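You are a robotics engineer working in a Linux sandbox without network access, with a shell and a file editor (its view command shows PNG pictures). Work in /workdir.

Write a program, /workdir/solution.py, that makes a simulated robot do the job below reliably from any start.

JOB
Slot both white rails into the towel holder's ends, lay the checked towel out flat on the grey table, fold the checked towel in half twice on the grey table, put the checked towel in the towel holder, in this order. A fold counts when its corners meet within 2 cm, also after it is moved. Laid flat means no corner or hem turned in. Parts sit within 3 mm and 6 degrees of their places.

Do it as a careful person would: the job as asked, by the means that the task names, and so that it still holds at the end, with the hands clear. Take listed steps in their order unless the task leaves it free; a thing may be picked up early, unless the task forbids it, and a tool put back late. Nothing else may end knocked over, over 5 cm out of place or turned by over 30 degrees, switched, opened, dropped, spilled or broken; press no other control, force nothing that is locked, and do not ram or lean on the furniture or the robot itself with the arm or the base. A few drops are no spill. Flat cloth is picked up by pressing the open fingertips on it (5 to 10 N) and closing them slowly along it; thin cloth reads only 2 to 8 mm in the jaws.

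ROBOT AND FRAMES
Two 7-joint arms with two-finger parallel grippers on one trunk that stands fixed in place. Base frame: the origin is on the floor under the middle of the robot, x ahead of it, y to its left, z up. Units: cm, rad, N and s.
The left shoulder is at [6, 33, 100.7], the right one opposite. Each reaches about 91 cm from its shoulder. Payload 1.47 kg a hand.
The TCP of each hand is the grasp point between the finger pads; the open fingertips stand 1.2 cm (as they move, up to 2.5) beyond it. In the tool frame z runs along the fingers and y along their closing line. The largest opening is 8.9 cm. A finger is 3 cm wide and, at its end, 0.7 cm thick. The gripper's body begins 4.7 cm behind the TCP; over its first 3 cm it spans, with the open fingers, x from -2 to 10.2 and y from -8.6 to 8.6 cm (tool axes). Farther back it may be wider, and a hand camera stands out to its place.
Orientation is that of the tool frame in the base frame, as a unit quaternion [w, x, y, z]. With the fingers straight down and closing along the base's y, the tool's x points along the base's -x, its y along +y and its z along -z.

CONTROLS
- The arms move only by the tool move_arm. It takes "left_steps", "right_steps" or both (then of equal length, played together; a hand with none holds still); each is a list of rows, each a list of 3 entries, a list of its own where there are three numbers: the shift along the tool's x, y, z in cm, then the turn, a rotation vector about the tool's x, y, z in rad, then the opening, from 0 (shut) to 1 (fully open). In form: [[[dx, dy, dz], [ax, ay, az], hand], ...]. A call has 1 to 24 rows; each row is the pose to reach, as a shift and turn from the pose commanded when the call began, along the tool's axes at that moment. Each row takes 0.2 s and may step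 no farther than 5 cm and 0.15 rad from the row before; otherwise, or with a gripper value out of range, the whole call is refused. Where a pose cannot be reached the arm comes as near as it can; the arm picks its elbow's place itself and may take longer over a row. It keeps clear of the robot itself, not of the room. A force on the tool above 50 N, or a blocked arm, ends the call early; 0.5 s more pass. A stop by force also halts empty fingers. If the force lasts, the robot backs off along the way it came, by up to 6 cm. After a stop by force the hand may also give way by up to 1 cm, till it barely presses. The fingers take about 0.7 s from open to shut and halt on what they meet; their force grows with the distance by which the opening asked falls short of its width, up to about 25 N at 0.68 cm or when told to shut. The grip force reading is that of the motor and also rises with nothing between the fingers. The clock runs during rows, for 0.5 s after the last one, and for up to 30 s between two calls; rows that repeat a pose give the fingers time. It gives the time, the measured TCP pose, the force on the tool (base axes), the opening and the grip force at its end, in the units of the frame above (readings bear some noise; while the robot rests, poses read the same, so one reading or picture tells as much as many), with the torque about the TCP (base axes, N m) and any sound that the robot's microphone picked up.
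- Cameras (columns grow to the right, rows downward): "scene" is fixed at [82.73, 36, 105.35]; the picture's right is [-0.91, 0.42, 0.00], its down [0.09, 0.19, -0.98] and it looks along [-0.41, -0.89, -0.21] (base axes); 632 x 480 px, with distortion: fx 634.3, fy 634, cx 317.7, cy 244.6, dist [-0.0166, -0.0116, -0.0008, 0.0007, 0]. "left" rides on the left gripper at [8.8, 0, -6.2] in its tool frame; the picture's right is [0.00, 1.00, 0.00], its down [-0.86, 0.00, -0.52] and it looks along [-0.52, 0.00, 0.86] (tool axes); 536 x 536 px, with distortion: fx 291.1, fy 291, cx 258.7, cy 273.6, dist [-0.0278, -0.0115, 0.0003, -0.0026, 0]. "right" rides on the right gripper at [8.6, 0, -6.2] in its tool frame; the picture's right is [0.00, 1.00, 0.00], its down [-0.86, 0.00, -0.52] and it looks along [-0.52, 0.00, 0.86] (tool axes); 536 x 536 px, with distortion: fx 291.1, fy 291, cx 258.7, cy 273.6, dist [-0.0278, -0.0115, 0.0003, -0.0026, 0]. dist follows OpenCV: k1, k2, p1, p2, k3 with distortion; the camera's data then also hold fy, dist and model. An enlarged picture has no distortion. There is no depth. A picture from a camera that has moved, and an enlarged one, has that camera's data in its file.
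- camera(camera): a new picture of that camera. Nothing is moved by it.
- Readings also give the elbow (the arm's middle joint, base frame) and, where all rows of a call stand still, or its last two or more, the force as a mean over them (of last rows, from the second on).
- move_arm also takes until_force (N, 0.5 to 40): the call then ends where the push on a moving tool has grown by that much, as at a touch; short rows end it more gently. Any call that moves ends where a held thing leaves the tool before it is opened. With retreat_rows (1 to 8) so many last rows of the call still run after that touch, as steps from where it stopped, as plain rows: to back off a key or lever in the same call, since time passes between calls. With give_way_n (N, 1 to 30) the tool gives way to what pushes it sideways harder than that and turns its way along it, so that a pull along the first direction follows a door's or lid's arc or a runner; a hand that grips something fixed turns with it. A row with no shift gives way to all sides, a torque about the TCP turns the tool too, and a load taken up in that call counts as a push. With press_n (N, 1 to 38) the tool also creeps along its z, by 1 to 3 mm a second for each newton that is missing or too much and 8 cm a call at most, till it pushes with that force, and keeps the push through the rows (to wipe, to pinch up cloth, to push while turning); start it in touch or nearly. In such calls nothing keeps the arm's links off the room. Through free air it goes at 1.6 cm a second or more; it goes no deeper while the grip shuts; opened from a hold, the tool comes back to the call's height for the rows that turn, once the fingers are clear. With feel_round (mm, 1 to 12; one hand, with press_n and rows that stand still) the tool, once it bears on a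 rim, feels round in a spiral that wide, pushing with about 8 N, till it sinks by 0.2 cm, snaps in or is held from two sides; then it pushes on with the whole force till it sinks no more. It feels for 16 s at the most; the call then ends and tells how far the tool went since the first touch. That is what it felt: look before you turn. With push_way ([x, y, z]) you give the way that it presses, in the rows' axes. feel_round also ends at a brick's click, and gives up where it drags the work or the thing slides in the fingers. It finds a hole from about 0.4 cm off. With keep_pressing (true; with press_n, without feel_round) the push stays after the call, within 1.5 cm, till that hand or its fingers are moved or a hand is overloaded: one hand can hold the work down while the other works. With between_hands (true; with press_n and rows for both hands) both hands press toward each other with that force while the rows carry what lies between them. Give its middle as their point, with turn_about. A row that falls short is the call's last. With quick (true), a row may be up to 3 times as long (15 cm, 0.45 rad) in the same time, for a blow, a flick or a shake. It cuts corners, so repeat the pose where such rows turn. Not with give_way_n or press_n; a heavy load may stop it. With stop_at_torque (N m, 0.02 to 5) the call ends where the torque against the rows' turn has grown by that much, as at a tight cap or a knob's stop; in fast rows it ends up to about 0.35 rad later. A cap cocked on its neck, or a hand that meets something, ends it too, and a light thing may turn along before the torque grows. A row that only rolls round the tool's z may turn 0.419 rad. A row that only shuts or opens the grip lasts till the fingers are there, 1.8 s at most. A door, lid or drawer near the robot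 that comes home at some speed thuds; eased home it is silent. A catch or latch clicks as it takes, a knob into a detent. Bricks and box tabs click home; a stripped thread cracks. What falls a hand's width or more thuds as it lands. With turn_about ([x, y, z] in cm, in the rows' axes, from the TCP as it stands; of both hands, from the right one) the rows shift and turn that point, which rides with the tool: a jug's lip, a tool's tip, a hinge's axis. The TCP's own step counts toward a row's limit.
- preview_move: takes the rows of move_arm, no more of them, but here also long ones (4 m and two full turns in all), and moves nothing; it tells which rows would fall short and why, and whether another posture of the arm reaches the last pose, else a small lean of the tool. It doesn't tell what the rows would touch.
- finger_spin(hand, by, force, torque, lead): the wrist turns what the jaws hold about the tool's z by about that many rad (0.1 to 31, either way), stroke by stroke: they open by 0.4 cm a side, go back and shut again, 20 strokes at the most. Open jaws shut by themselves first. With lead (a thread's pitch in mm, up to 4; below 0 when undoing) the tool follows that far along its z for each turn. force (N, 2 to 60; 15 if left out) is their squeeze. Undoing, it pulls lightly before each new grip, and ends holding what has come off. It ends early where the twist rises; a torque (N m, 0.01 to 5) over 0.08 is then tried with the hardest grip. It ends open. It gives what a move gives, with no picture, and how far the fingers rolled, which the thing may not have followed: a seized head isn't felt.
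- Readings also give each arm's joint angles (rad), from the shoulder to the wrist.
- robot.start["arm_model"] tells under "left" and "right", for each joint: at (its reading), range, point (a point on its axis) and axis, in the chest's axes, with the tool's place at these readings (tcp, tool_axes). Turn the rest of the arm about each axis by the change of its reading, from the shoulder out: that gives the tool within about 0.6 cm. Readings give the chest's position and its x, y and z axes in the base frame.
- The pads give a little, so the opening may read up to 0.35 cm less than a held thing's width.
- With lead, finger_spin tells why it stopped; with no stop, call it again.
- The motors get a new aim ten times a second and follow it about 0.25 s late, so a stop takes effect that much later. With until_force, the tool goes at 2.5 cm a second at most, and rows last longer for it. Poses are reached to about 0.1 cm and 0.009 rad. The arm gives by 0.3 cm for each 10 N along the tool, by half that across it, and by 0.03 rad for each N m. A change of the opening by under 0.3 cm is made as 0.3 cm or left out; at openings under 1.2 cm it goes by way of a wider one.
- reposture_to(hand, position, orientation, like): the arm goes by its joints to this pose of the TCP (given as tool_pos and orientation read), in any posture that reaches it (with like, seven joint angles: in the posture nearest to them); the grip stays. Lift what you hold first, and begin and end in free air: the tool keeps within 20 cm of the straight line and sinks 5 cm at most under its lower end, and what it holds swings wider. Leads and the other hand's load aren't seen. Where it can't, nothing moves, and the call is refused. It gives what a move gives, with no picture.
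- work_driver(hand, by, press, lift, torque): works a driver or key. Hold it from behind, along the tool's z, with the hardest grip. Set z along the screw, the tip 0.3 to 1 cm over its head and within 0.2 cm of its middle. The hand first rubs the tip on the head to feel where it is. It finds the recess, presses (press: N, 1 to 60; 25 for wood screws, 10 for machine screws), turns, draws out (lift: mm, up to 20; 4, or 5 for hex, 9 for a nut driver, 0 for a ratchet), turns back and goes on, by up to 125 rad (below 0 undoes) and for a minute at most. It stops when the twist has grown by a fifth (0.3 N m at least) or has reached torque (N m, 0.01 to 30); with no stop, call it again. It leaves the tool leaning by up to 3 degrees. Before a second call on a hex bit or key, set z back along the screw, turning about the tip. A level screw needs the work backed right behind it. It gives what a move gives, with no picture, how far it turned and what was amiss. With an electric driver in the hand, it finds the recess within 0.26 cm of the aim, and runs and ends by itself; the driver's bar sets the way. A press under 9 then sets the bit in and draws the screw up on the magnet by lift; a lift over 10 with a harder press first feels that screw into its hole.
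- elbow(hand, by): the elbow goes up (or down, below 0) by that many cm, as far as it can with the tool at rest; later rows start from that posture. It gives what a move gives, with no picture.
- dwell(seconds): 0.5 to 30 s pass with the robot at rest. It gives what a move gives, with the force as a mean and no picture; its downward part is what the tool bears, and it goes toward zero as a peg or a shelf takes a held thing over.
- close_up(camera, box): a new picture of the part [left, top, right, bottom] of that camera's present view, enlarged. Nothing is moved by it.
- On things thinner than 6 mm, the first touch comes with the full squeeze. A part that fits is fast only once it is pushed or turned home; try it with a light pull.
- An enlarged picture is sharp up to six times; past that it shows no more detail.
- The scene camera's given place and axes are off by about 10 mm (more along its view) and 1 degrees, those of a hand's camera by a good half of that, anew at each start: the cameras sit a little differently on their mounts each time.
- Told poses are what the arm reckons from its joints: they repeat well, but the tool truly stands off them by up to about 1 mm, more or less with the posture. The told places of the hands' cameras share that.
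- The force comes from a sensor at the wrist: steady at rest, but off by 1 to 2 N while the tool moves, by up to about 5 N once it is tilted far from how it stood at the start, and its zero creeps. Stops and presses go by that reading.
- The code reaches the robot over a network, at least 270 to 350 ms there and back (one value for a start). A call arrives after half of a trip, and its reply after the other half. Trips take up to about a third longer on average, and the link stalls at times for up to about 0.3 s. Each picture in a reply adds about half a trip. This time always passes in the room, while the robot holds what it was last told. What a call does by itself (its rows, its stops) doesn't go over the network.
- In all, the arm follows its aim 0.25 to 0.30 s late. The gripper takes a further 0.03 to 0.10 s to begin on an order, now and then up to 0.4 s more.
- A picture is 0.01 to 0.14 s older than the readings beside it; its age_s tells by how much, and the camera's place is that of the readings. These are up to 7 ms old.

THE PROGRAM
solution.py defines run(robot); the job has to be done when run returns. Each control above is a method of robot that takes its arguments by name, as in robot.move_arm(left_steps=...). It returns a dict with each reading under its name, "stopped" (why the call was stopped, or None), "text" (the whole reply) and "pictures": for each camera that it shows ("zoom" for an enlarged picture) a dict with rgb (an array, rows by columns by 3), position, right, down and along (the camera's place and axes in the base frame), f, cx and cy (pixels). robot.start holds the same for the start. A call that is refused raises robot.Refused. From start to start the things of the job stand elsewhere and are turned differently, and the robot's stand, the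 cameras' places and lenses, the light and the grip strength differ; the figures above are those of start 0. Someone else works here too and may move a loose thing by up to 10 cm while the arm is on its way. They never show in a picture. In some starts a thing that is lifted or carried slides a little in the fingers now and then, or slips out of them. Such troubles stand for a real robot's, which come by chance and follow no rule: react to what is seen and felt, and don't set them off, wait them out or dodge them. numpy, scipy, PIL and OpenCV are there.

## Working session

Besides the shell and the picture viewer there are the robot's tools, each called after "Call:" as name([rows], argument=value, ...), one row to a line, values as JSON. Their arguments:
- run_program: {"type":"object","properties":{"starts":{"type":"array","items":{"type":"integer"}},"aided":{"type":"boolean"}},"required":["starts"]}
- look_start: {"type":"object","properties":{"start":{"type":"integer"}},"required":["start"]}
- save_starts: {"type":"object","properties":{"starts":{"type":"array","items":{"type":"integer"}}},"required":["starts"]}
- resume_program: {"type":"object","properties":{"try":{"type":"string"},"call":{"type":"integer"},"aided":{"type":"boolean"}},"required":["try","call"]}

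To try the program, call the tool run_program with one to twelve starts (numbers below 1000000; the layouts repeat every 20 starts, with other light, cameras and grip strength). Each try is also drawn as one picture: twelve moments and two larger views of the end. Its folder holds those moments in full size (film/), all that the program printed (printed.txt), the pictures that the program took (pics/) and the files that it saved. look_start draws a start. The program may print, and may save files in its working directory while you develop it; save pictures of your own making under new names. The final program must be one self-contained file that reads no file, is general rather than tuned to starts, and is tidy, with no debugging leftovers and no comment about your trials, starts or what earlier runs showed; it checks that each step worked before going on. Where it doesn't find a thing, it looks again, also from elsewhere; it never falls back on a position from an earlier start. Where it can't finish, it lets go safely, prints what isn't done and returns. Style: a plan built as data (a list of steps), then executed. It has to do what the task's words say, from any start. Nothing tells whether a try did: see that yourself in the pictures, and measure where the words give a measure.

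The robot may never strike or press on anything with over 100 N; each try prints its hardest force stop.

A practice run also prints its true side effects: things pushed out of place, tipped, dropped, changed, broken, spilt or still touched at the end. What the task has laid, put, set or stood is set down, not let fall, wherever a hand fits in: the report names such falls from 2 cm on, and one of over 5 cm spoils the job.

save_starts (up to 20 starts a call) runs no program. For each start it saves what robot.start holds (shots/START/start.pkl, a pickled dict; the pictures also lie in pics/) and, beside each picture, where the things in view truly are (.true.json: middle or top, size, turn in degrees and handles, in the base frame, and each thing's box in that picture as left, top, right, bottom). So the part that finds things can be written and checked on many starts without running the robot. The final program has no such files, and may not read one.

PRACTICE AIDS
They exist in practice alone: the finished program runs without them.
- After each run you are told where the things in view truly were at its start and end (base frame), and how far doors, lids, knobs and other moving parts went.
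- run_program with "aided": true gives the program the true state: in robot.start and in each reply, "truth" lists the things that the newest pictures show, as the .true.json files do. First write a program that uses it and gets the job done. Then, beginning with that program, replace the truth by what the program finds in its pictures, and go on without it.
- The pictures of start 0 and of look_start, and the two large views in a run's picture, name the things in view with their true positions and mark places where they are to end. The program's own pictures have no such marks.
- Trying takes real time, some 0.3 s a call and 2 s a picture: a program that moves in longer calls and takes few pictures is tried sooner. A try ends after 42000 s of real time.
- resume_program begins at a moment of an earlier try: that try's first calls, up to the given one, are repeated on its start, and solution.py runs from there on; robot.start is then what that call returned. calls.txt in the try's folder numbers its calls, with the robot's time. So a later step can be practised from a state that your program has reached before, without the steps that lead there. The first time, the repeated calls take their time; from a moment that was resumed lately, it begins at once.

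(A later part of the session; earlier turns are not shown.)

Call:
run_program(starts=[360,361,362,363,364,365,366,367,368,369,370,371], aided=true)

```text
start 360: the program ran to its end; ended at 682 s after 230 calls; force stops 0; side effects: none; picture: runs/111_start360/film.png
truly, at the start (base frame, cm): towel holder middle [51.0, -52.3, 76.5], turned -93.0 degrees; white rail middle [51.2, -48.7, 76.9], turned -3.0 degrees; white rail middle [50.8, -55.9, 76.9], turned -3.0 degrees; checked towel middle [56.0, -15.2, 76.3], its own corners [[46.2, -16.8, 74.1], [52.9, -24.6, 74.9], [69.2, -6.7, 74.1], [50.2, -18.6, 78.7]], 18% lying open; grey table top [68.5, -28.0, 74.0], turned 90.0 degrees; towel holder top [51.0, -52.3, 74.8], turned -93.0 degrees; laundry tub middle [60.1, 22.3, 78.2], turned -87.0 degrees
truly, at the end (base frame, cm): towel holder middle [51.1, -52.4, 76.5], turned -93.0 degrees; white rail middle [66.6, -53.3, 76.9], turned -93.0 degrees; white rail middle [35.5, -51.4, 76.9], turned -93.0 degrees; checked towel middle [44.2, -11.1, 74.3], its own corners [[36.8, -28.1, 74.5], [36.7, 4.9, 74.4], [61.2, 6.9, 74.1], [65.3, -25.6, 74.1]], 67% lying open; grey table top [68.5, -28.0, 74.0], turned 90.0 degrees; towel holder top [51.1, -52.4, 74.8], turned -93.0 degrees; laundry tub middle [60.1, 22.3, 78.2], turned -87.0 degrees
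Could not lay the towel flat: stopped in row 4 (right hand): the held thing left the tool; the commanded pose is now the measured one.
Could not lay the towel flat: the towel's far hem does not lie open.
time

start 361: the program ran to its end; ended at 695 s after 249 calls; force stops 0; side effects: glass towel is still touched; picture: runs/111_start361/film.png
truly, at the start (base frame, cm): towel holder middle [42.1, -55.4, 76.5], turned 78.0 degrees; white rail middle [41.3, -58.9, 76.9], turned 168.0 degrees; white rail middle [42.8, -51.9, 76.9], turned 168.0 degrees; checked towel middle [46.0, -20.2, 76.3], its own corners [[36.2, -21.8, 74.1], [42.9, -29.6, 74.9], [59.2, -11.7, 74.1], [40.2, -23.6, 78.7]], 18% lying open; grey table top [58.5, -33.0, 74.0], turned 90.0 degrees; towel holder top [42.1, -55.4, 74.8], turned 78.0 degrees; laundry tub middle [48.2, 17.4, 78.2], turned -79.0 degrees
truly, at the end (base frame, cm): towel holder middle [42.0, -55.4, 76.5], turned 78.0 degrees; white rail middle [26.8, -52.2, 76.9], turned 79.0 degrees; white rail middle [57.2, -58.6, 76.9], turned 78.0 degrees; checked towel middle [58.1, -15.0, 74.8], its own corners [[66.7, -4.5, 75.3], [62.2, -2.4, 74.1], [67.1, -4.1, 74.1], [67.4, -4.9, 74.2]], 25% lying open; grey table top [58.5, -33.0, 74.0], turned 90.0 degrees; towel holder top [42.0, -55.4, 74.8], turned 78.0 degrees; laundry tub middle [48.2, 17.4, 78.2], turned -79.0 degrees
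Could not pinch its new middle: the jaws do not catch the lower layer.
Could not fold it in half again: left hand out of reach, approached as far as the arm can: row 3 (row 3: the arm would meet the robot's body; short by 2.4 cm and 0.314 rad).
time

start 362: the program ran to its end; ended at 828 s after 263 calls; force stops 0; side effects: none; picture: runs/111_start362/film.png
truly, at the start (base frame, cm): towel holder middle [44.3, -49.7, 76.5], turned 161.0 degrees; white rail middle [47.8, -50.9, 76.9], turned -109.0 degrees; white rail middle [40.9, -48.6, 76.9], turned -109.0 degrees; checked towel middle [51.0, -15.2, 76.3], its own corners [[41.2, -16.8, 74.1], [47.9, -24.6, 74.9], [64.2, -6.7, 74.1], [45.2, -18.6, 78.7]], 18% lying open; grey table top [63.5, -28.0, 74.0], turned 90.0 degrees; towel holder top [44.3, -49.7, 74.8], turned 161.0 degrees
truly, at the end (base frame, cm): towel holder middle [44.5, -49.8, 76.5], turned 161.0 degrees; white rail middle [49.5, -35.1, 76.9], turned -19.0 degrees; white rail middle [39.4, -64.5, 76.9], turned -19.0 degrees; checked towel middle [48.6, -8.3, 74.2], its own corners [[69.1, -8.5, 74.1], [41.2, 10.2, 74.1], [40.7, 10.6, 74.3], [68.5, -8.2, 74.4]], 52% lying open; grey table top [63.5, -28.0, 74.0], turned 90.0 degrees; towel holder top [44.5, -49.8, 74.8], turned 161.0 degrees
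time

start 363: the program ran to its end; ended at 814 s after 261 calls; force stops 0; side effects: none; picture: runs/111_start363/film.png
truly, at the start (base frame, cm): towel holder middle [49.5, -47.7, 76.5], turned 12.0 degrees; white rail middle [45.9, -48.4, 76.9], turned 102.0 degrees; white rail middle [53.0, -46.9, 76.9], turned 102.0 degrees; checked towel middle [46.0, -10.2, 76.3], its own corners [[36.2, -11.8, 74.1], [42.9, -19.6, 74.9], [59.2, -1.7, 74.1], [40.2, -13.6, 78.7]], 18% lying open; grey table top [58.5, -23.0, 74.0], turned 90.0 degrees; towel holder top [49.5, -47.7, 74.8], turned 12.0 degrees; laundry tub middle [49.3, 24.9, 78.2], turned -104.0 degrees
truly, at the end (base frame, cm): towel holder middle [49.6, -47.7, 76.5], turned 12.0 degrees; white rail middle [52.9, -62.9, 76.9], turned -168.0 degrees; white rail middle [46.2, -32.5, 76.9], turned -168.0 degrees; checked towel middle [56.0, -9.2, 74.2], its own corners [[31.8, -25.1, 74.1], [34.3, 7.3, 75.4], [80.7, 6.1, 74.1], [74.2, -25.0, 74.1]], 98% lying open; grey table top [58.5, -23.0, 74.0], turned 90.0 degrees; towel holder top [49.6, -47.7, 74.8], turned 12.0 degrees; laundry tub middle [49.3, 24.9, 78.2], turned -104.0 degrees
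Could not take it by a hem: stopped in row 4 (right hand): the held thing left the tool; the commanded pose is now the measured one.
time

start 364: the program ran to its end; ended at 834 s after 297 calls; force stops 0; side effects: none; picture: runs/111_start364/film.png
truly, at the start (base frame, cm): towel holder middle [43.1, -46.6, 76.5], turned 74.0 degrees; white rail middle [42.1, -50.1, 76.9], turned 164.0 degrees; white rail middle [44.1, -43.2, 76.9], turned 164.0 degrees; checked towel middle [46.0, -5.2, 76.3], its own corners [[36.2, -6.8, 74.1], [42.9, -14.6, 74.9], [59.2, 3.3, 74.1], [40.2, -8.6, 78.7]], 18% lying open; grey table top [58.5, -18.0, 74.0], turned 90.0 degrees; towel holder top [43.1, -46.6, 74.8], turned 74.0 degrees
truly, at the end (base frame, cm): towel holder middle [43.1, -46.6, 76.5], turned 74.0 degrees; white rail middle [28.1, -42.3, 76.9], turned 74.0 degrees; white rail middle [58.0, -50.9, 76.9], turned 74.0 degrees; checked towel middle [55.5, -2.5, 74.4], its own corners [[65.6, 7.0, 74.7], [65.1, 7.2, 74.5], [63.1, 9.0, 74.1], [63.6, 8.4, 74.5]], 27% lying open; grey table top [58.5, -18.0, 74.0], turned 90.0 degrees; towel holder top [43.1, -46.6, 74.8], turned 74.0 degrees
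Could not lay the towel flat: the towel's far hem does not lie open.
Could not pinch its new middle: the jaws do not catch the lower layer.
time

start 365: the program ran to its end; ended at 827 s after 270 calls; force stops 0; side effects: none; picture: runs/111_start365/film.png
truly, at the start (base frame, cm): towel holder middle [48.4, -42.4, 76.5], turned 83.0 degrees; white rail middle [48.0, -46.0, 76.9], turned 173.0 degrees; white rail middle [48.8, -38.9, 76.9], turned 173.0 degrees; checked towel middle [56.0, -10.1, 76.3], its own corners [[46.2, -11.8, 74.1], [52.9, -19.6, 74.9], [69.2, -1.7, 74.1], [50.2, -13.6, 78.7]], 18% lying open; grey table top [68.5, -23.0, 74.0], turned 90.0 degrees; towel holder top [48.4, -42.4, 74.8], turned 83.0 degrees; laundry tub middle [70.9, 23.9, 78.2], turned -114.0 degrees
truly, at the end (base frame, cm): towel holder middle [48.3, -42.5, 76.5], turned 83.0 degrees; white rail middle [32.9, -40.6, 76.9], turned 83.0 degrees; white rail middle [63.8, -44.3, 76.9], turned 83.0 degrees; checked towel middle [39.9, -8.8, 74.3], its own corners [[56.0, -26.5, 74.4], [58.6, 6.5, 74.1], [41.0, 6.8, 75.1], [36.4, -25.2, 74.6]], 62% lying open; grey table top [68.5, -23.0, 74.0], turned 90.0 degrees; towel holder top [48.3, -42.5, 74.8], turned 83.0 degrees; laundry tub middle [72.1, 26.8, 78.2], turned -106.0 degrees
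time

start 366: the program ran to its end; ended at 642 s after 237 calls; force stops 0; side effects: none; picture: runs/111_start366/film.png
truly, at the start (base frame, cm): towel holder middle [47.6, -45.7, 76.5], turned 161.0 degrees; white rail middle [51.0, -46.9, 76.9], turned -109.0 degrees; white rail middle [44.2, -44.5, 76.9], turned -109.0 degrees; checked towel middle [46.0, -10.2, 76.3], its own corners [[36.2, -11.8, 74.1], [42.9, -19.6, 74.9], [59.2, -1.7, 74.1], [40.2, -13.6, 78.7]], 18% lying open; grey table top [58.5, -23.0, 74.0], turned 90.0 degrees; towel holder top [47.6, -45.7, 74.8], turned 161.0 degrees; laundry tub middle [58.3, 28.5, 78.2], turned -65.0 degrees
truly, at the end (base frame, cm): towel holder middle [47.6, -45.7, 76.5], turned 161.0 degrees; white rail middle [42.6, -60.4, 76.9], turned 161.0 degrees; white rail middle [52.7, -31.1, 76.9], turned 161.0 degrees; checked towel middle [48.1, -45.2, 75.2], its own corners [[59.2, -37.3, 75.8], [59.2, -37.3, 74.9], [59.8, -38.2, 74.9], [59.8, -38.3, 75.1]], 26% lying open; grey table top [58.5, -23.0, 74.0], turned 90.0 degrees; towel holder top [47.6, -45.7, 74.8], turned 161.0 degrees; laundry tub middle [58.3, 28.5, 78.2], turned -65.0 degrees
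done

start 367: the program ran to its end; ended at 677 s after 240 calls; force stops 0; side effects: none; picture: runs/111_start367/film.png
truly, at the start (base frame, cm): towel holder middle [59.2, -48.1, 76.5], turned -143.0 degrees; white rail middle [62.1, -45.9, 76.9], turned -53.0 degrees; white rail middle [56.3, -50.2, 76.9], turned -53.0 degrees; checked towel middle [61.0, -10.1, 76.3], its own corners [[51.2, -11.8, 74.1], [57.9, -19.6, 74.9], [74.2, -1.7, 74.1], [55.2, -13.6, 78.7]], 18% lying open; grey table top [73.5, -23.0, 74.0], turned 90.0 degrees; towel holder top [59.2, -48.1, 74.8], turned -143.0 degrees
truly, at the end (base frame, cm): towel holder middle [59.1, -48.0, 76.5], turned -143.0 degrees; white rail middle [49.7, -35.6, 76.9], turned 37.0 degrees; white rail middle [68.5, -60.4, 76.9], turned 37.0 degrees; checked towel middle [59.3, -47.5, 75.1], its own corners [[59.4, -33.9, 75.5], [58.6, -33.7, 75.0], [59.6, -33.5, 75.1], [60.0, -33.6, 75.3]], 27% lying open; grey table top [73.5, -23.0, 74.0], turned 90.0 degrees; towel holder top [59.1, -48.0, 74.8], turned -143.0 degrees
done

start 368: the program ran to its end; ended at 782 s after 257 calls; force stops 0; side effects: towel tub was pushed out of place; picture: runs/111_start368/film.png
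truly, at the start (base frame, cm): towel holder middle [55.4, -29.6, 76.5], turned -128.0 degrees; white rail middle [57.6, -26.7, 76.9], turned -38.0 degrees; white rail middle [53.2, -32.4, 76.9], turned -38.0 degrees; checked towel middle [61.0, -0.1, 76.3], its own corners [[51.2, -1.8, 74.1], [57.9, -9.6, 74.9], [74.2, 8.3, 74.1], [55.2, -3.6, 78.7]], 18% lying open; grey table top [73.5, -13.0, 74.0], turned 90.0 degrees; towel holder top [55.4, -29.6, 74.8], turned -128.0 degrees
truly, at the end (base frame, cm): towel holder middle [55.4, -29.5, 76.5], turned -128.0 degrees; white rail middle [43.1, -20.1, 76.9], turned 52.0 degrees; white rail middle [67.7, -39.1, 76.9], turned 52.0 degrees; checked towel middle [61.2, 6.0, 74.1], its own corners [[34.7, -5.7, 74.1], [41.8, 26.6, 75.6], [88.1, 17.6, 74.1], [80.7, -15.2, 74.1]], 100% lying open; grey table top [73.5, -13.0, 74.0], turned 90.0 degrees; towel holder top [55.4, -29.5, 74.8], turned -128.0 degrees
time

start 369: the program ran to its end; ended at 750 s after 248 calls; force stops 0; side effects: none; picture: runs/111_start369/film.png
truly, at the start (base frame, cm): towel holder middle [41.6, -49.0, 76.5], turned -24.0 degrees; white rail middle [38.3, -47.6, 76.9], turned 66.0 degrees; white rail middle [44.9, -50.5, 76.9], turned 66.0 degrees; checked towel middle [46.0, -10.1, 76.3], its own corners [[36.2, -11.8, 74.1], [42.9, -19.6, 74.9], [59.2, -1.7, 74.1], [40.2, -13.6, 78.7]], 18% lying open; grey table top [58.5, -23.0, 74.0], turned 90.0 degrees; towel holder top [41.6, -49.0, 74.8], turned -24.0 degrees
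truly, at the end (base frame, cm): towel holder middle [41.7, -49.1, 76.5], turned -24.0 degrees; white rail middle [35.4, -63.3, 76.9], turned -24.0 degrees; white rail middle [48.1, -34.8, 76.9], turned 156.0 degrees; checked towel middle [33.8, -6.7, 74.8], its own corners [[29.8, 9.5, 74.1], [27.4, -20.1, 74.4], [56.0, -20.5, 74.1], [46.5, 10.9, 74.7]], 60% lying open; grey table top [58.5, -23.0, 74.0], turned 90.0 degrees; towel holder top [41.7, -49.1, 74.8], turned -24.0 degrees; laundry tub middle [59.1, 25.7, 78.2], turned -87.0 degrees
Could not lay the towel flat: stopped in row 4 (left hand): the held thing left the tool; the commanded pose is now the measured one.
Could not take it by a hem: the corners in hand do not end one hem.
time

start 370: the program ran to its end; ended at 747 s after 282 calls; force stops 0; side effects: none; picture: runs/111_start370/film.png
truly, at the start (base frame, cm): towel holder middle [56.7, -55.3, 76.5], turned -102.0 degrees; white rail middle [57.5, -51.8, 76.9], turned -12.0 degrees; white rail middle [56.0, -58.8, 76.9], turned -12.0 degrees; checked towel middle [51.0, -20.2, 76.3], its own corners [[41.2, -21.8, 74.1], [47.9, -29.6, 74.9], [64.2, -11.7, 74.1], [45.2, -23.6, 78.7]], 18% lying open; grey table top [63.5, -33.0, 74.0], turned 90.0 degrees; towel holder top [56.7, -55.3, 74.8], turned -102.0 degrees
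truly, at the end (base frame, cm): towel holder middle [56.8, -55.3, 76.5], turned -102.0 degrees; white rail middle [72.0, -58.5, 76.9], turned -102.0 degrees; white rail middle [41.5, -52.1, 76.9], turned -102.0 degrees; checked towel middle [57.7, -54.8, 75.2], its own corners [[49.0, -44.6, 75.5], [47.9, -45.1, 75.1], [49.1, -43.9, 74.9], [49.3, -43.9, 75.3]], 26% lying open; grey table top [63.5, -33.0, 74.0], turned 90.0 degrees; towel holder top [56.8, -55.3, 74.8], turned -102.0 degrees
Could not slot the first rail: stopped in row 6 (right hand): the held thing left the tool; the commanded pose is now the measured one.
Could not slot the first rail: stopped in row 8 (right hand): the held thing left the tool; the commanded pose is now the measured one.
Could not slot the second rail: stopped in row 6 (right hand): the held thing left the tool; the commanded pose is now the measured one.
done

start 371: the program ran to its end; ended at 797 s after 271 calls; force stops 0; side effects: none; picture: runs/111_start371/film.png
truly, at the start (base frame, cm): towel holder middle [55.1, -57.5, 76.5], turned 88.0 degrees; white rail middle [55.0, -61.1, 76.9], turned 178.0 degrees; white rail middle [55.2, -53.9, 76.9], turned 178.0 degrees; checked towel middle [56.0, -20.1, 76.3], its own corners [[46.2, -21.8, 74.1], [52.9, -29.6, 74.9], [69.2, -11.7, 74.1], [50.2, -23.6, 78.7]], 18% lying open; grey table top [68.5, -33.0, 74.0], turned 90.0 degrees; towel holder top [55.1, -57.5, 74.8], turned 88.0 degrees
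truly, at the end (base frame, cm): towel holder middle [55.1, -57.5, 76.5], turned 88.0 degrees; white rail middle [39.6, -56.9, 76.9], turned 88.0 degrees; white rail middle [70.6, -58.1, 76.9], turned 88.0 degrees; checked towel middle [55.7, -19.6, 74.4], its own corners [[77.4, -36.0, 74.1], [75.9, -4.2, 74.1], [33.5, -3.3, 74.1], [34.5, -36.8, 74.1]], 90% lying open; grey table top [68.5, -33.0, 74.0], turned 90.0 degrees; towel holder top [55.1, -57.5, 74.8], turned 88.0 degrees; laundry tub middle [80.6, 14.4, 78.2], turned -82.0 degrees
Could not lay the towel flat: the towel's far hem does not lie open.
time
```

```bash
cd /workdir/runs; for s in 360 362 363 364 365 368 369 371; do echo "== $s"; grep -E "^STEP|^flat\?|TRUTH|turn over|TROUBLE|^flick|^ear|^smooth|^relay|^far hem" 111_start$s/log.txt | awk '/STEP lay the towel flat/{p=1} /STEP take the towel by/{print; p=0} p' | cut -c1-150 | sed -e 's/pairs.*//' -e 's/^\(flat?.*\]\) \[.*/\1/'; done
```

```text
== 360
STEP take the towel by a corner 137.8
STEP lay the towel flat 298.2
   TRUTH [[14.1, -16.4, 0.8], [11.4, 16.7, 0.1], [-14.5, 16.3, 1.3], [-11.1, -16.6, 0.3]] [ 49.77 -10.6 ] 0.67 76.2 
flat? [32.69 32.28 33.38 31.15] 0.73 [0.1, 0.39, 0.54, 0.61]
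relay [ 62.87 -10.35] 0.06 {'left': 1.7, 'right': 1.7} -11.24
TROUBLE Slipped('stopped in row 4 (right hand): the held thing left the tool; the commanded pose is now the measured one')
STEP take the towel by a corner 368.2
STEP lay the towel flat 520.5
   TRUTH [[3.0, 2.4, 0.1], [12.5, -4.4, 1.5], [-6.8, -12.8, 0.1], [-8.6, 14.8, 0.1]] [ 47.02 -13.  ] 0.39 78.6 
flat? [21.32 22.24 29.69 28.92] 2.62 [1.06, 1.05, 2.62, 1.21]
TROUBLE Trouble("the towel's far hem does not lie open")
STEP take the towel by a corner 535.1
== 362
STEP take the towel by a corner 130.9
STEP lay the towel flat 312.7
   TRUTH [[11.1, -17.0, 0.4], [11.5, 14.6, 0.1], [-9.0, 15.8, 0.3], [-13.6, -13.4, 0.6]] [ 47.5  -10.25] 0.68 77.6 
flat? [30.47 32.36 34.42 33.24] 1.47 [1.47, 0.22, 1.14, 0.46]
relay [ 59.79 -10.59] -0.07 {'left': 4.4, 'right': 1.7} -11.14
   TRUTH [[20.2, -19.5, 0.1], [23.6, 11.9, 0.1], [-20.5, 20.2, 0.1], [-23.2, -12.5, -3.1]] [44.85 -9.68] 0.97 75.1 
flat? [47.48 33.57 42.86 33.33] 1.56 [1.56, 1.44, 0.37, 0.83]
far hem [ 67.62 -12.77] -0.15 27.93 [0.04, 0.38, 0.44, 0.26, 0.35, 0.22, 0.24]
far hem [ 67.62 -12.77] -0.15 27.93 [0.04, 0.38, 0.44, 0.26, 0.35, 0.22, 0.24]
smooth 4.34 9.82
   TRUTH [[21.1, -19.8, 0.2], [24.6, 11.7, 0.1], [-20.4, 20.4, 0.1], [-25.3, -12.3, 0.1]] [ 53.4 -10.9] 1.0 74.8 
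flat? [47.28 33.19 47.47 33.24] 1.47 [1.47, 0.44, 0.31, 0.53]
far hem [ 77.23 -14.17] -0.15 28.02 [-0.09, 0.07, 0.04, -0.09, 0.12, 0.06, 0.16]
smooth -0.08 0.11
   TRUTH [[21.0, -19.9, 0.3], [24.7, 11.5, 0.1], [-20.2, 20.5, 0.1], [-25.4, -12.1, 0.1]] [ 56.33 -11.2 ] 1.0 74.8 
flat? [47.24 33.17 47.48 33.22] 1.42 [1.42, 0.41, 0.35, 0.47]
flick left [82.74  1.68] 5.33 [78.38 -1.49 75.24] [ 0.24 -0.33]
ear [81.82  1.02 76.12] 0.0
   TRUTH [[21.0, -19.9, 0.3], [24.7, 11.5, 0.1], [-20.2, 20.5, 0.1], [-25.4, -12.1, 0.1]] [ 56.33 -11.2 ] 1.0 74.8 
flat? [47.26 33.16 47.48 33.25] 1.38 [1.38, 0.4, 0.39, 0.44]
flick left [82.76  1.68] 5.27 [78.48 -1.19 75.04] [ 0.24 -0.34]
ear [81.84  1.03 75.15] 0.0
   TRUTH [[20.8, -20.0, 0.2], [24.6, 11.5, 0.1], [-20.2, 20.5, 0.1], [-25.3, -12.1, 0.1]] [ 56.45 -11.12] 1.0 74.8 
flat? [47.17 33.16 47.21 33.42] 1.55 [1.55, 0.45, 0.36, 0.56]
turn over
relay [ 80.2  -14.72] -0.17 {'left': 4.4, 'right': 1.7} 9.73
relay [ 66.97 -12.5 ] -0.17 {'left': 4.4, 'right': 1.7} -3.03
   TRUTH [[-12.3, -15.7, 0.1], [-9.2, 14.8, 0.2], [11.5, 16.9, 0.1], [9.9, -16.1, 0.3]] [46.57 -7.03] 0.67 77.3 
flat? [34.04 32.64 33.07 30.2 ] 0.66 [0.11, 0.66, 0.24, 0.43]
relay [57.38 -6.45] -0.05 {'left': 1.7, 'right': 1.7} -16.68
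   TRUTH [[-25.0, -14.2, 0.1], [-20.2, 17.8, 1.2], [23.8, 14.4, 0.1], [21.3, -18.0, 0.1]] [ 49.75 -10.55] 0.97 75.7 
flat? [44.62 33.49 46.83 33.12] 0.96 [0.06, 0.74, 0.88, 0.96]
far hem [ 72.21 -12.53] -0.07 27.89 [0.23, 0.01, -0.04, -0.03, -0.19, -0.13, -0.15]
far hem [ 72.21 -12.53] -0.07 27.89 [0.23, 0.01, -0.04, -0.03, -0.19, -0.13, -0.15]
smooth 2.58 5.31
   TRUTH [[-24.9, -15.0, 0.1], [-21.8, 17.4, 1.2], [24.7, 15.0, 0.1], [22.2, -17.4, 0.2]] [ 54.05 -11.45] 1.0 75.2 
flat? [46.98 33.58 47.28 32.93] 0.82 [0.25, 0.82, 0.41, 0.43]
far hem [ 77.37 -12.62] -0.08 27.99 [0.09, -0.11, -0.26, -0.21, -0.41, -0.22, -0.25]
smooth 0.22 0.18
   TRUTH [[-25.0, -14.9, 0.1], [-21.8, 17.4, 1.2], [24.8, 15.0, 0.1], [22.0, -17.6, 0.2]] [ 57.05 -11.53] 1.0 75.2 
flat? [47.1  33.56 47.31 32.96] 0.9 [0.25, 0.9, 0.53, 0.39]
flick right [34.58  7.1 ] 4.31 [37.48  3.93 74.73] [0.   0.01]
ear [35.36  6.2  74.35] 0.17
   TRUTH [[-24.8, -15.2, 0.1], [-22.2, 18.2, 0.5], [24.8, 15.0, 0.1], [22.2, -18.0, 0.2]] [ 56.35 -10.85] 1.0 74.7 
flat? [47.31 33.59 47.11 33.18] 0.38 [0.22, 0.21, 0.36, 0.36]
STEP pinch its middle 775.7
STEP fold it in half 794.8
== 363
STEP take the towel by a corner 131.6
STEP take the towel by a corner 263.1
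STEP lay the towel flat 386.9
   TRUTH [[9.8, -18.6, 0.7], [12.3, 12.9, 0.1], [-9.1, 18.8, 0.1], [-13.0, -13.1, 1.2]] [47.6 -7.9] 0.68 77.2 
flat? [34.16 31.89 32.76 33.19] 1.4 [0.36, 0.1, 0.45, 1.4]
relay [ 60.13 -10.24] -0.14 {'left': 4.4, 'right': 1.7} -10.4
   TRUTH [[21.9, -18.0, 0.3], [22.8, 13.2, 0.1], [-21.8, 18.8, 0.1], [-23.0, -13.8, 1.3]] [47.65 -7.05] 0.99 75.3 
flat? [46.65 33.51 46.36 33.25] 1.63 [1.63, 0.14, 0.92, 0.71]
far hem [70.98 -8.97] -0.07 27.91 [-0.05, 0.33, 0.52, 0.51, 0.52, 0.28, 0.22]
far hem [70.98 -8.97] -0.07 27.91 [-0.05, 0.33, 0.52, 0.51, 0.52, 0.28, 0.22]
smooth 0.84 7.57
   TRUTH [[22.4, -18.4, 0.3], [23.4, 13.2, 0.1], [-22.3, 18.8, 0.1], [-23.6, -13.7, 1.3]] [54.38 -7.52] 1.0 75.3 
flat? [47.65 33.36 47.38 33.29] 1.4 [1.4, 0.13, 0.88, 0.47]
far hem [78.4  -9.46] -0.08 28.12 [0.03, -0.03, -0.01, -0.01, 0.04, -0.01, 0.16]
smooth -0.18 0.14
   TRUTH [[22.4, -18.6, 0.3], [23.6, 13.0, 0.1], [-22.2, 19.0, 0.1], [-23.8, -13.4, 1.3]] [57.35 -7.55] 1.0 75.3 
flat? [47.65 33.39 47.41 33.31] 1.43 [1.43, 0.13, 0.97, 0.4]
flick left [82.79  6.98] 5.36 [78.7   3.55 75.2 ] [ 0.21 -0.24]
ear [81.9   6.21 75.  ] 0.08
flick left [ 32.72 -22.18] 4.43 [ 36.12 -19.26  74.74] [-0. -0.]
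ear [ 33.71 -21.4   74.33] 0.16
   TRUTH [[22.8, -18.0, 0.3], [23.6, 13.8, 0.1], [-22.2, 18.8, 0.1], [-24.1, -14.6, 1.0]] [57.13 -7.65] 1.0 75.0 
flat? [47.66 33.46 47.51 33.58] 1.55 [1.55, 0.12, 0.15, 0.4]
flick left [82.73  7.72] 5.61 [78.52  4.01 75.19] [ 0.2  -0.22]
ear [81.82  6.92 74.89] 0.08
   TRUTH [[22.8, -17.8, 0.3], [23.3, 13.9, 0.1], [-22.3, 18.6, 0.1], [-23.9, -14.8, 1.0]] [58.58 -6.62] 1.0 75.0 
flat? [47.74 33.47 47.24 33.64] 1.72 [1.72, 0.14, 0.12, 0.42]
turn over
relay [82.97 -7.88] -0.08 {'left': 4.4, 'right': 1.7} 8.61
relay [70.72 -6.98] -0.07 {'left': 4.4, 'right': 1.7} -3.12
   TRUTH [[-13.3, -15.5, 0.4], [-11.7, 16.7, 1.3], [13.6, 16.0, 0.1], [11.3, -17.3, 0.1]] [48.77 -5.92] 0.73 77.5 
flat? [33.91 33.84 33.24 33.81] 0.71 [0.33, 0.02, 0.22, 0.04]
relay [61.18 -6.55] -0.07 {'left': 1.7, 'right': 1.7} -12.99
   TRUTH [[-22.4, -16.2, 0.1], [-20.3, 16.3, 1.4], [24.6, 15.5, 0.1], [18.1, -15.5, 0.1]] [47.3  -7.97] 0.95 75.8 
flat? [46.67 33.74 42.36 33.6 ] 1.01 [0.94, 1.01, 0.28, 0.46]
far hem [69.58 -8.69] -0.16 27.92 [0.24, 0.44, 0.71, 0.86, 0.73, 0.41, 0.14]
far hem [69.58 -8.69] -0.16 27.92 [0.24, 0.44, 0.71, 0.86, 0.73, 0.41, 0.14]
smooth 4.84 8.99
== 364
STEP take the towel by a corner 133.5
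STEP lay the towel flat 287.5
   TRUTH [[9.0, -12.1, 0.5], [13.2, 8.2, 0.1], [-14.0, 16.6, 0.2], [-8.1, -12.6, 1.4]] [43.83 -8.25] 0.52 77.6 
flat? [22.16 33.8  35.94 22.77] 2.49 [0.64, 0.74, 2.21, 1.42]
TROUBLE Trouble("the towel's far hem does not lie open")
STEP take the towel by a corner 303.1
STEP lay the towel flat 452.8
   TRUTH [[-8.0, -15.6, 0.2], [-18.4, 11.1, 0.2], [10.7, 18.8, 0.4], [15.6, -14.3, 0.1]] [45.98 -3.9 ] 0.74 77.3 
flat? [36.35 32.63 33.95 33.13] 0.72 [0.31, 0.72, 0.36, 0.43]
relay [59.51 -1.51] 0.14 {'left': 1.7, 'right': 1.7} -16.52
   TRUTH [[-19.0, -20.9, 0.1], [-25.8, 11.3, 0.8], [19.0, 21.1, 0.3], [25.8, -11.6, 0.1]] [47.   -3.32] 0.98 75.2 
flat? [46.11 33.13 45.81 33.4 ] 0.62 [0.36, 0.12, 0.48, 0.62]
far hem [69.53  1.52] 0.21 27.99 [0.22, 0.33, 0.26, 0.23, 0.23, 0.16, 0.06]
far hem [69.53  1.52] 0.21 27.99 [0.22, 0.33, 0.26, 0.23, 0.23, 0.16, 0.06]
smooth 1.39 4.65
   TRUTH [[-19.6, -21.0, 0.1], [-26.4, 11.2, 0.8], [19.7, 21.2, 0.3], [26.4, -11.4, 0.1]] [50.75 -2.65] 1.0 74.8 
flat? [47.5  33.09 46.92 33.39] 0.52 [0.28, 0.17, 0.5, 0.52]
STEP pinch its middle 553.8
STEP fold it in half 572.9
STEP see that the first fold meets 606.7
   TRUTH [[10.6, -12.8, 0.3], [-10.6, 12.5, 0.1], [-10.8, 13.1, 0.4], [10.6, -12.8, 0.5]] [59.25 -0.6 ] 0.52 74.8 
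STEP pinch its new middle 614.9
TROUBLE Missed('the jaws do not catch the lower layer')
STEP see that the first fold meets 721.1
   TRUTH [[9.9, -13.2, 0.5], [-10.2, 12.2, 0.1], [-9.2, 12.3, 0.4], [9.4, -11.2, 0.2]] [59.48 -1.18] 0.49 76.0 
STEP pinch its new middle 729.2
STEP fold it in half again 799.2
== 365
STEP take the towel by a corner 124.5
STEP lay the towel flat 292.8
   TRUTH [[9.9, -18.3, 0.1], [9.9, 13.4, 0.1], [-8.6, 16.0, 0.3], [-11.3, -11.2, 0.2]] [ 48.58 -10.03] 0.67 77.7 
flat? [33.09 31.79 33.   31.2 ] 1.42 [0.74, 0.28, 0.31, 1.42]
relay [ 59.32 -11.54] -0.06 {'left': 4.4, 'right': 1.7} -11.13
   TRUTH [[20.0, -19.9, 0.3], [21.3, 12.2, 0.1], [-19.0, 20.2, 0.4], [-22.4, -12.6, -3.0]] [48.27 -6.82] 0.92 77.1 
flat? [43.46 33.89 41.67 33.23] 1.29 [1.14, 1.29, 0.39, 0.71]
far hem [ 69.92 -10.  ] -0.07 28.06 [0.07, 0.19, 0.29, 0.1, 0.15, 0.02, -0.01]
far hem [ 69.92 -10.  ] -0.07 28.06 [0.07, 0.19, 0.29, 0.1, 0.15, 0.02, -0.01]
smooth 5.53 10.67
   TRUTH [[22.4, -18.1, 0.3], [23.6, 13.4, 0.1], [-21.9, 18.9, 0.4], [-24.2, -14.3, 0.3]] [56.38 -9.23] 1.0 74.8 
flat? [46.99 33.58 47.44 32.95] 1.22 [1.22, 0.29, 0.41, 0.41]
far hem [ 80.42 -10.72] -0.07 28.24 [-0.21, -0.22, -0.16, -0.44, -0.23, -0.29, -0.16]
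smooth 0.21 0.14
   TRUTH [[22.5, -18.0, 0.3], [23.8, 13.6, 0.1], [-22.0, 18.8, 0.4], [-24.2, -14.3, 0.3]] [59.43 -9.55] 1.0 74.8 
flat? [47.08 33.54 47.39 33.08] 1.04 [1.04, 0.24, 0.36, 0.34]
flick left [84.34  5.49] 4.58 [80.99  2.53 76.81] [ 0.3  -0.33]
   TRUTH [[22.5, -18.0, 0.3], [23.8, 13.6, 0.1], [-22.0, 18.8, 0.4], [-24.2, -14.3, 0.3]] [59.43 -9.55] 1.0 74.8 
flat? [47.04 33.53 47.35 33.04] 1.05 [1.05, 0.25, 0.37, 0.36]
flick left [84.32  5.45] 4.61 [80.81  2.48 75.18] [ 0.28 -0.33]
ear [83.41  4.68 75.06] 0.0
   TRUTH [[22.5, -18.0, 0.3], [23.5, 13.5, 0.1], [-21.9, 18.9, 0.4], [-24.1, -14.3, 0.4]] [59.4  -9.57] 1.0 74.8 
flat? [46.86 33.59 47.4  33.15] 1.36 [1.36, 0.21, 0.35, 0.39]
turn over
relay [ 83.16 -11.16] -0.05 {'left': 1.7, 'right': 1.7} 8.88
relay [ 70.68 -10.47] -0.07 {'left': 1.7, 'right': 1.7} -2.71
   TRUTH [[-10.0, -16.0, 1.2], [-8.9, 15.7, 0.5], [10.8, 16.6, 0.1], [8.0, -16.4, 0.1]] [47.88 -8.93] 0.58 76.7 
flat? [34.12 26.87 33.18 26.97] 0.62 [0.16, 0.62, 0.31, 0.34]
relay [57.27 -8.75] -0.08 {'left': 1.7, 'right': 1.7} -15.35
   TRUTH [[-21.0, -17.5, -0.4], [-21.8, 14.9, -0.1], [19.5, 17.3, 0.1], [23.3, -14.7, 0.1]] [ 48.45 -10.6 ] 0.91 76.5 
flat? [40.34 33.65 43.1  33.03] 1.12 [0.32, 0.17, 0.29, 1.02]
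far hem [70.4  -9.65] 0.08 28.09 [0.01, -0.25, -0.68, -1.22, -1.62, -0.86, -0.27]
   TRUTH [[-20.4, -17.0, -0.9], [-21.2, 15.2, -0.1], [19.5, 17.0, 0.8], [22.0, -15.1, 0.1]] [ 47.75 -10.88] 0.87 76.4 
flat? [38.4  33.74 41.66 32.93] 0.98 [0.14, 0.21, 0.35, 0.98]
far hem [68.16 -9.82] 0.09 28.01 [0.21, 0.36, 0.38, 0.26, 0.02, -0.31, -0.57]
smooth 8.8 12.43
   TRUTH [[-22.5, -18.1, 0.6], [-24.1, 14.4, 1.1], [22.1, 17.4, 0.3], [24.5, -13.8, 0.1]] [ 58.   -10.32] 0.98 75.7 
flat? [45.04 33.82 47.71 32.44] 1.61 [0.34, 0.93, 0.31, 0.67]
flick right [32.94  5.32] 4.37 [36.11  2.44 74.63] [-0.  0.]
ear [33.87  4.54 74.24] 0.15
   TRUTH [[-22.3, -18.0, 0.6], [-24.7, 15.2, 0.6], [22.5, 17.4, 0.5], [24.5, -14.5, 0.1]] [57.2  -9.68] 0.99 75.6 
flat? [45.89 33.71 47.35 32.89] 1.26 [0.6, 0.32, 0.23, 0.54]
far hem [80.13 -8.02] 0.08 27.6 [0.06, 0.11, 0.01, -0.08, -0.39, -0.76, -0.84]
   TRUTH [[-20.0, -18.0, 0.6], [-22.4, 15.2, 0.6], [20.1, 17.8, 0.9], [22.3, -15.0, 0.1]] [54.9  -9.65] 0.91 75.8 
flat? [42.62 33.73 42.65 33.21] 0.81 [0.03, 0.42, 0.28, 0.5]
turn over
relay [75.87 -7.71] 0.07 {'left': 1.7, 'right': 1.7} -0.67
== 368
STEP take the towel by a corner 129.6
STEP lay the towel flat 311.6
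   TRUTH [[6.9, -18.3, 0.1], [9.2, 11.4, 0.3], [-5.2, 19.1, 0.1], [-11.0, -12.3, 0.2]] [52.28  7.98] 0.63 77.4 
flat? [34.14 29.81 32.04 30.37] 2.19 [0.54, 0.87, 0.35, 2.19]
relay [63.13  6.23] -0.23 {'left': 4.4, 'right': 1.7} -12.92
   TRUTH [[18.1, -20.4, 0.1], [21.4, 9.0, 0.2], [-19.5, 21.8, -1.1], [-20.1, -10.5, -8.1]] [51.78  7.25] 0.87 76.0 
flat? [43.31 34.13 36.85 33.25] 1.67 [1.67, 0.17, 0.04, 0.35]
far hem [73.03  3.01] -0.18 27.92 [-0.54, -0.67, -0.52, -0.39, -0.23, 0.11, 0.67]
   TRUTH [[16.3, -20.6, 0.1], [19.5, 9.4, 0.2], [-17.7, 21.6, -6.1], [-18.2, -10.3, -12.5]] [50.08  7.82] 0.82 74.8 
flat? [40.5  34.28 33.75 33.08] 2.18 [2.18, 0.41, 0.1, 0.52]
far hem [69.73  3.34] -0.18 27.6 [-0.02, 0.23, 0.4, 0.39, 0.64, 0.6, 0.93]
smooth 13.45 16.56
   TRUTH [[20.5, -20.8, 0.1], [24.0, 9.2, 0.2], [-18.7, 22.1, 0.1], [-25.7, -10.4, 0.2]] [61.23  5.23] 1.0 74.7 
flat? [47.12 33.47 47.71 33.31] 2.09 [2.09, 1.92, 0.46, 0.46]
flick left [88.82 17.09] 6.68 [83.21 13.57 75.4 ] [ 0.26 -0.4 ]
ear [87.83 16.41 75.9 ] 0.0
flick left [42.84 27.39] 6.33 [46.24 22.08 74.61] [ 0. -0.]
ear [43.57 26.37 74.31] 0.0
   TRUTH [[20.2, -20.9, 0.1], [23.9, 9.3, 0.2], [-18.4, 21.9, 0.1], [-25.6, -10.3, 0.2]] [61.05  5.5 ] 1.0 74.7 
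flat? [47.26 33.51 47.39 33.3 ] 2.01 [2.01, 0.79, 0.37, 0.47]
flick left [88.58 17.34] 6.52 [83.16 13.85 75.45] [ 0.25 -0.4 ]
ear [87.57 16.6  75.44] 0.0
   TRUTH [[20.3, -20.9, 0.1], [23.7, 9.3, 0.3], [-18.4, 21.9, 0.1], [-25.6, -10.3, 0.2]] [61.   5.5] 1.0 74.7 
flat? [47.14 33.51 47.41 33.41] 2.03 [2.03, 0.77, 0.42, 0.46]
turn over
relay [85.22  1.  ] -0.21 {'left': 4.4, 'right': 1.7} 9.63
relay [72.16  3.75] -0.21 {'left': 4.4, 'right': 1.7} -3.71
   TRUTH [[-12.5, -14.6, 0.4], [-6.8, 16.8, 0.8], [12.4, 15.0, 0.1], [6.8, -17.2, 0.1]] [53.98  8.85] 0.62 77.4 
flat? [33.98 28.07 33.16 28.45] 0.63 [0.11, 0.07, 0.41, 0.63]
relay [64.01  8.  ] -0.18 {'left': 1.7, 'right': 1.7} -12.52
   TRUTH [[-22.3, -12.6, -3.5], [-17.5, 18.3, 2.0], [23.5, 13.1, 0.1], [16.2, -18.9, 0.1]] [53.38  5.57] 0.87 76.6 
flat? [42.67 33.68 38.13 33.22] 1.53 [0.26, 1.53, 0.92, 0.41]
far hem [73.64  2.79] -0.22 27.93 [-0.03, -0.28, -0.54, -0.74, -0.54, -0.23, -0.16]
   TRUTH [[-21.9, -12.4, -4.8], [-17.9, 18.2, 2.0], [23.4, 13.4, 0.1], [16.3, -19.2, 0.1]] [53.58  5.75] 0.89 77.0 
flat? [43.63 33.7  38.34 33.26] 1.72 [0.42, 1.72, 0.49, 0.57]
far hem [73.99  3.01] -0.21 28.02 [0.15, -0.0, -0.02, 0.04, 0.05, 0.01, -0.01]
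smooth 8.86 12.32
   TRUTH [[-26.9, -11.2, 0.1], [-18.9, 19.4, 2.0], [26.5, 12.3, 0.1], [19.4, -20.4, 0.1]] [62.42  4.35] 1.0 76.0 
flat? [47.72 33.57 47.33 33.36] 1.15 [0.22, 1.15, 0.21, 0.43]
flick left [42.63 26.18] 4.79 [45.21 22.29 74.63] [0. 0.]
ear [43.38 25.21 74.33] 0.16
== 369
STEP take the towel by a corner 128.3
STEP lay the towel flat 313.7
   TRUTH [[13.0, -18.4, 0.5], [16.2, 14.6, 0.4], [-12.5, 17.9, 0.3], [-16.5, -14.0, 0.3]] [46.05 -7.28] 0.75 76.9 
flat? [34.92 33.16 35.37 32.92] 0.4 [0.08, 0.23, 0.03, 0.29]
relay [60.66 -8.98] -0.09 {'left': 1.7, 'right': 1.7} -12.04
TROUBLE Slipped('stopped in row 4 (left hand): the held thing left the tool; the commanded pose is now the measured one')
STEP take the towel by a corner 381.5
STEP take the towel by a corner 586.0
== 371
STEP take the towel by a corner 137.0
STEP lay the towel flat 312.2
   TRUTH [[9.6, -17.0, 0.1], [7.7, 14.8, 0.1], [-11.1, 16.7, 0.2], [-6.1, -14.5, 0.3]] [ 48.53 -21.6 ] 0.6 76.8 
flat? [32.76 28.95 34.1  26.84] 1.36 [0.16, 1.36, 0.95, 0.07]
relay [ 57.99 -21.84] -0.0 {'left': 4.4, 'right': 1.7} -6.37
   TRUTH [[21.0, -16.4, 0.1], [18.3, 16.7, 0.2], [-19.8, 16.6, -0.3], [-19.4, -16.8, -0.1]] [ 46.82 -19.35] 0.84 75.9 
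flat? [38.74 33.22 40.61 33.32] 0.76 [0.03, 0.5, 0.31, 0.76]
far hem [ 66.98 -19.37] 0.07 27.91 [-0.12, -0.03, -0.04, -0.3, -0.31, -0.54, -0.19]
far hem [ 66.98 -19.37] 0.07 27.91 [-0.12, -0.03, -0.04, -0.3, -0.31, -0.54, -0.19]
smooth 8.46 14.64
   TRUTH [[22.1, -20.2, 0.4], [19.6, 12.6, 0.2], [-17.5, 20.2, 0.1], [-24.2, -12.6, 0.1]] [ 59.85 -14.25] 0.9 76.1 
flat? [38.24 33.59 46.66 33.84] 1.41 [0.18, 0.14, 0.66, 1.41]
far hem [ 81.07 -19.09] 0.07 28.23 [-0.01, -0.04, -0.19, -0.27, -0.43, -0.61, -0.41]
smooth 8.96 0.56
   TRUTH [[22.1, -20.2, 0.4], [19.6, 12.6, 0.2], [-17.5, 20.2, 0.1], [-24.2, -12.6, 0.1]] [ 59.85 -14.25] 0.9 76.1 
flat? [38.17 33.56 46.68 33.88] 1.45 [0.16, 0.1, 0.63, 1.45]
flick right [ 81.46 -35.9 ] 5.4 [ 77.85 -31.89  74.65] [0.02 0.02]
ear [ 80.67 -35.    74.58] 0.0
   TRUTH [[22.1, -20.2, 0.3], [19.6, 12.6, 0.2], [-17.5, 20.2, 0.1], [-24.3, -12.6, 0.1]] [ 59.88 -14.25] 0.91 76.1 
flat? [38.13 33.52 46.8  34.02] 1.58 [0.16, 0.09, 0.65, 1.58]
flick right [ 81.56 -36.02] 5.66 [ 77.78 -31.76  74.59] [0.03 0.03]
ear [ 80.75 -35.1   74.59] 0.0
   TRUTH [[22.3, -20.4, 0.3], [19.5, 12.6, 0.2], [-17.5, 20.2, 0.1], [-24.3, -12.5, 0.1]] [ 59.9  -14.33] 0.91 76.0 
flat? [38.07 33.49 47.53 34.26] 1.72 [0.11, 0.16, 0.58, 1.72]
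turn over
TROUBLE Trouble("the towel's far hem does not lie open")
STEP take the towel by a corner 476.2
STEP lay the towel flat 645.2
   TRUTH [[15.1, -13.9, 0.4], [4.9, 13.2, 0.1], [-8.5, 13.3, 0.2], [-11.4, -12.7, 3.9]] [ 46.73 -21.43] 0.5 78.5 
flat? [24.91 24.36 30.78 32.09] 2.67 [2.37, 1.0, 2.25, 1.8]
relay [ 59.89 -18.57] 0.19 {'left': 4.4, 'right': 1.7} -8.11
   TRUTH [[22.4, -14.8, 0.1], [17.7, 13.2, 0.1], [-20.1, 17.4, -2.5], [-20.0, -15.8, -2.8]] [ 46.7  -19.75] 0.81 76.8 
flat? [36.5  33.61 39.64 32.2 ] 0.95 [0.35, 0.55, 0.52, 0.27]
far hem [ 66.88 -18.96] 0.12 27.96 [-0.88, -0.81, -0.36, -0.55, -0.58, -0.61, -0.51]
   TRUTH [[20.6, -15.0, 0.1], [17.3, 13.8, 0.1], [-18.7, 17.1, -7.1], [-19.2, -15.8, -7.2]] [ 47.1  -20.18] 0.79 76.7 
flat? [36.31 33.38 37.91 32.58] 1.17 [0.26, 0.44, 0.14, 0.6]
far hem [ 66.26 -19.8 ] 0.07 28.28 [-0.59, -1.63, -1.33, -1.33, -1.07, -0.86, -0.97]
smooth 10.89 15.39
   TRUTH [[24.6, -14.5, 0.1], [22.3, 14.6, 0.1], [-23.9, 16.6, 0.1], [-22.9, -16.8, 0.1]] [ 57.42 -19.95] 0.94 76.4 
flat? [44.53 33.52 45.7  32.34] 1.71 [0.61, 0.43, 0.29, 0.21]
far hem [ 80.06 -18.35] 0.08 28.94 [-0.78, -1.69, -1.88, -1.99, -1.77, -1.57, -0.86]
```

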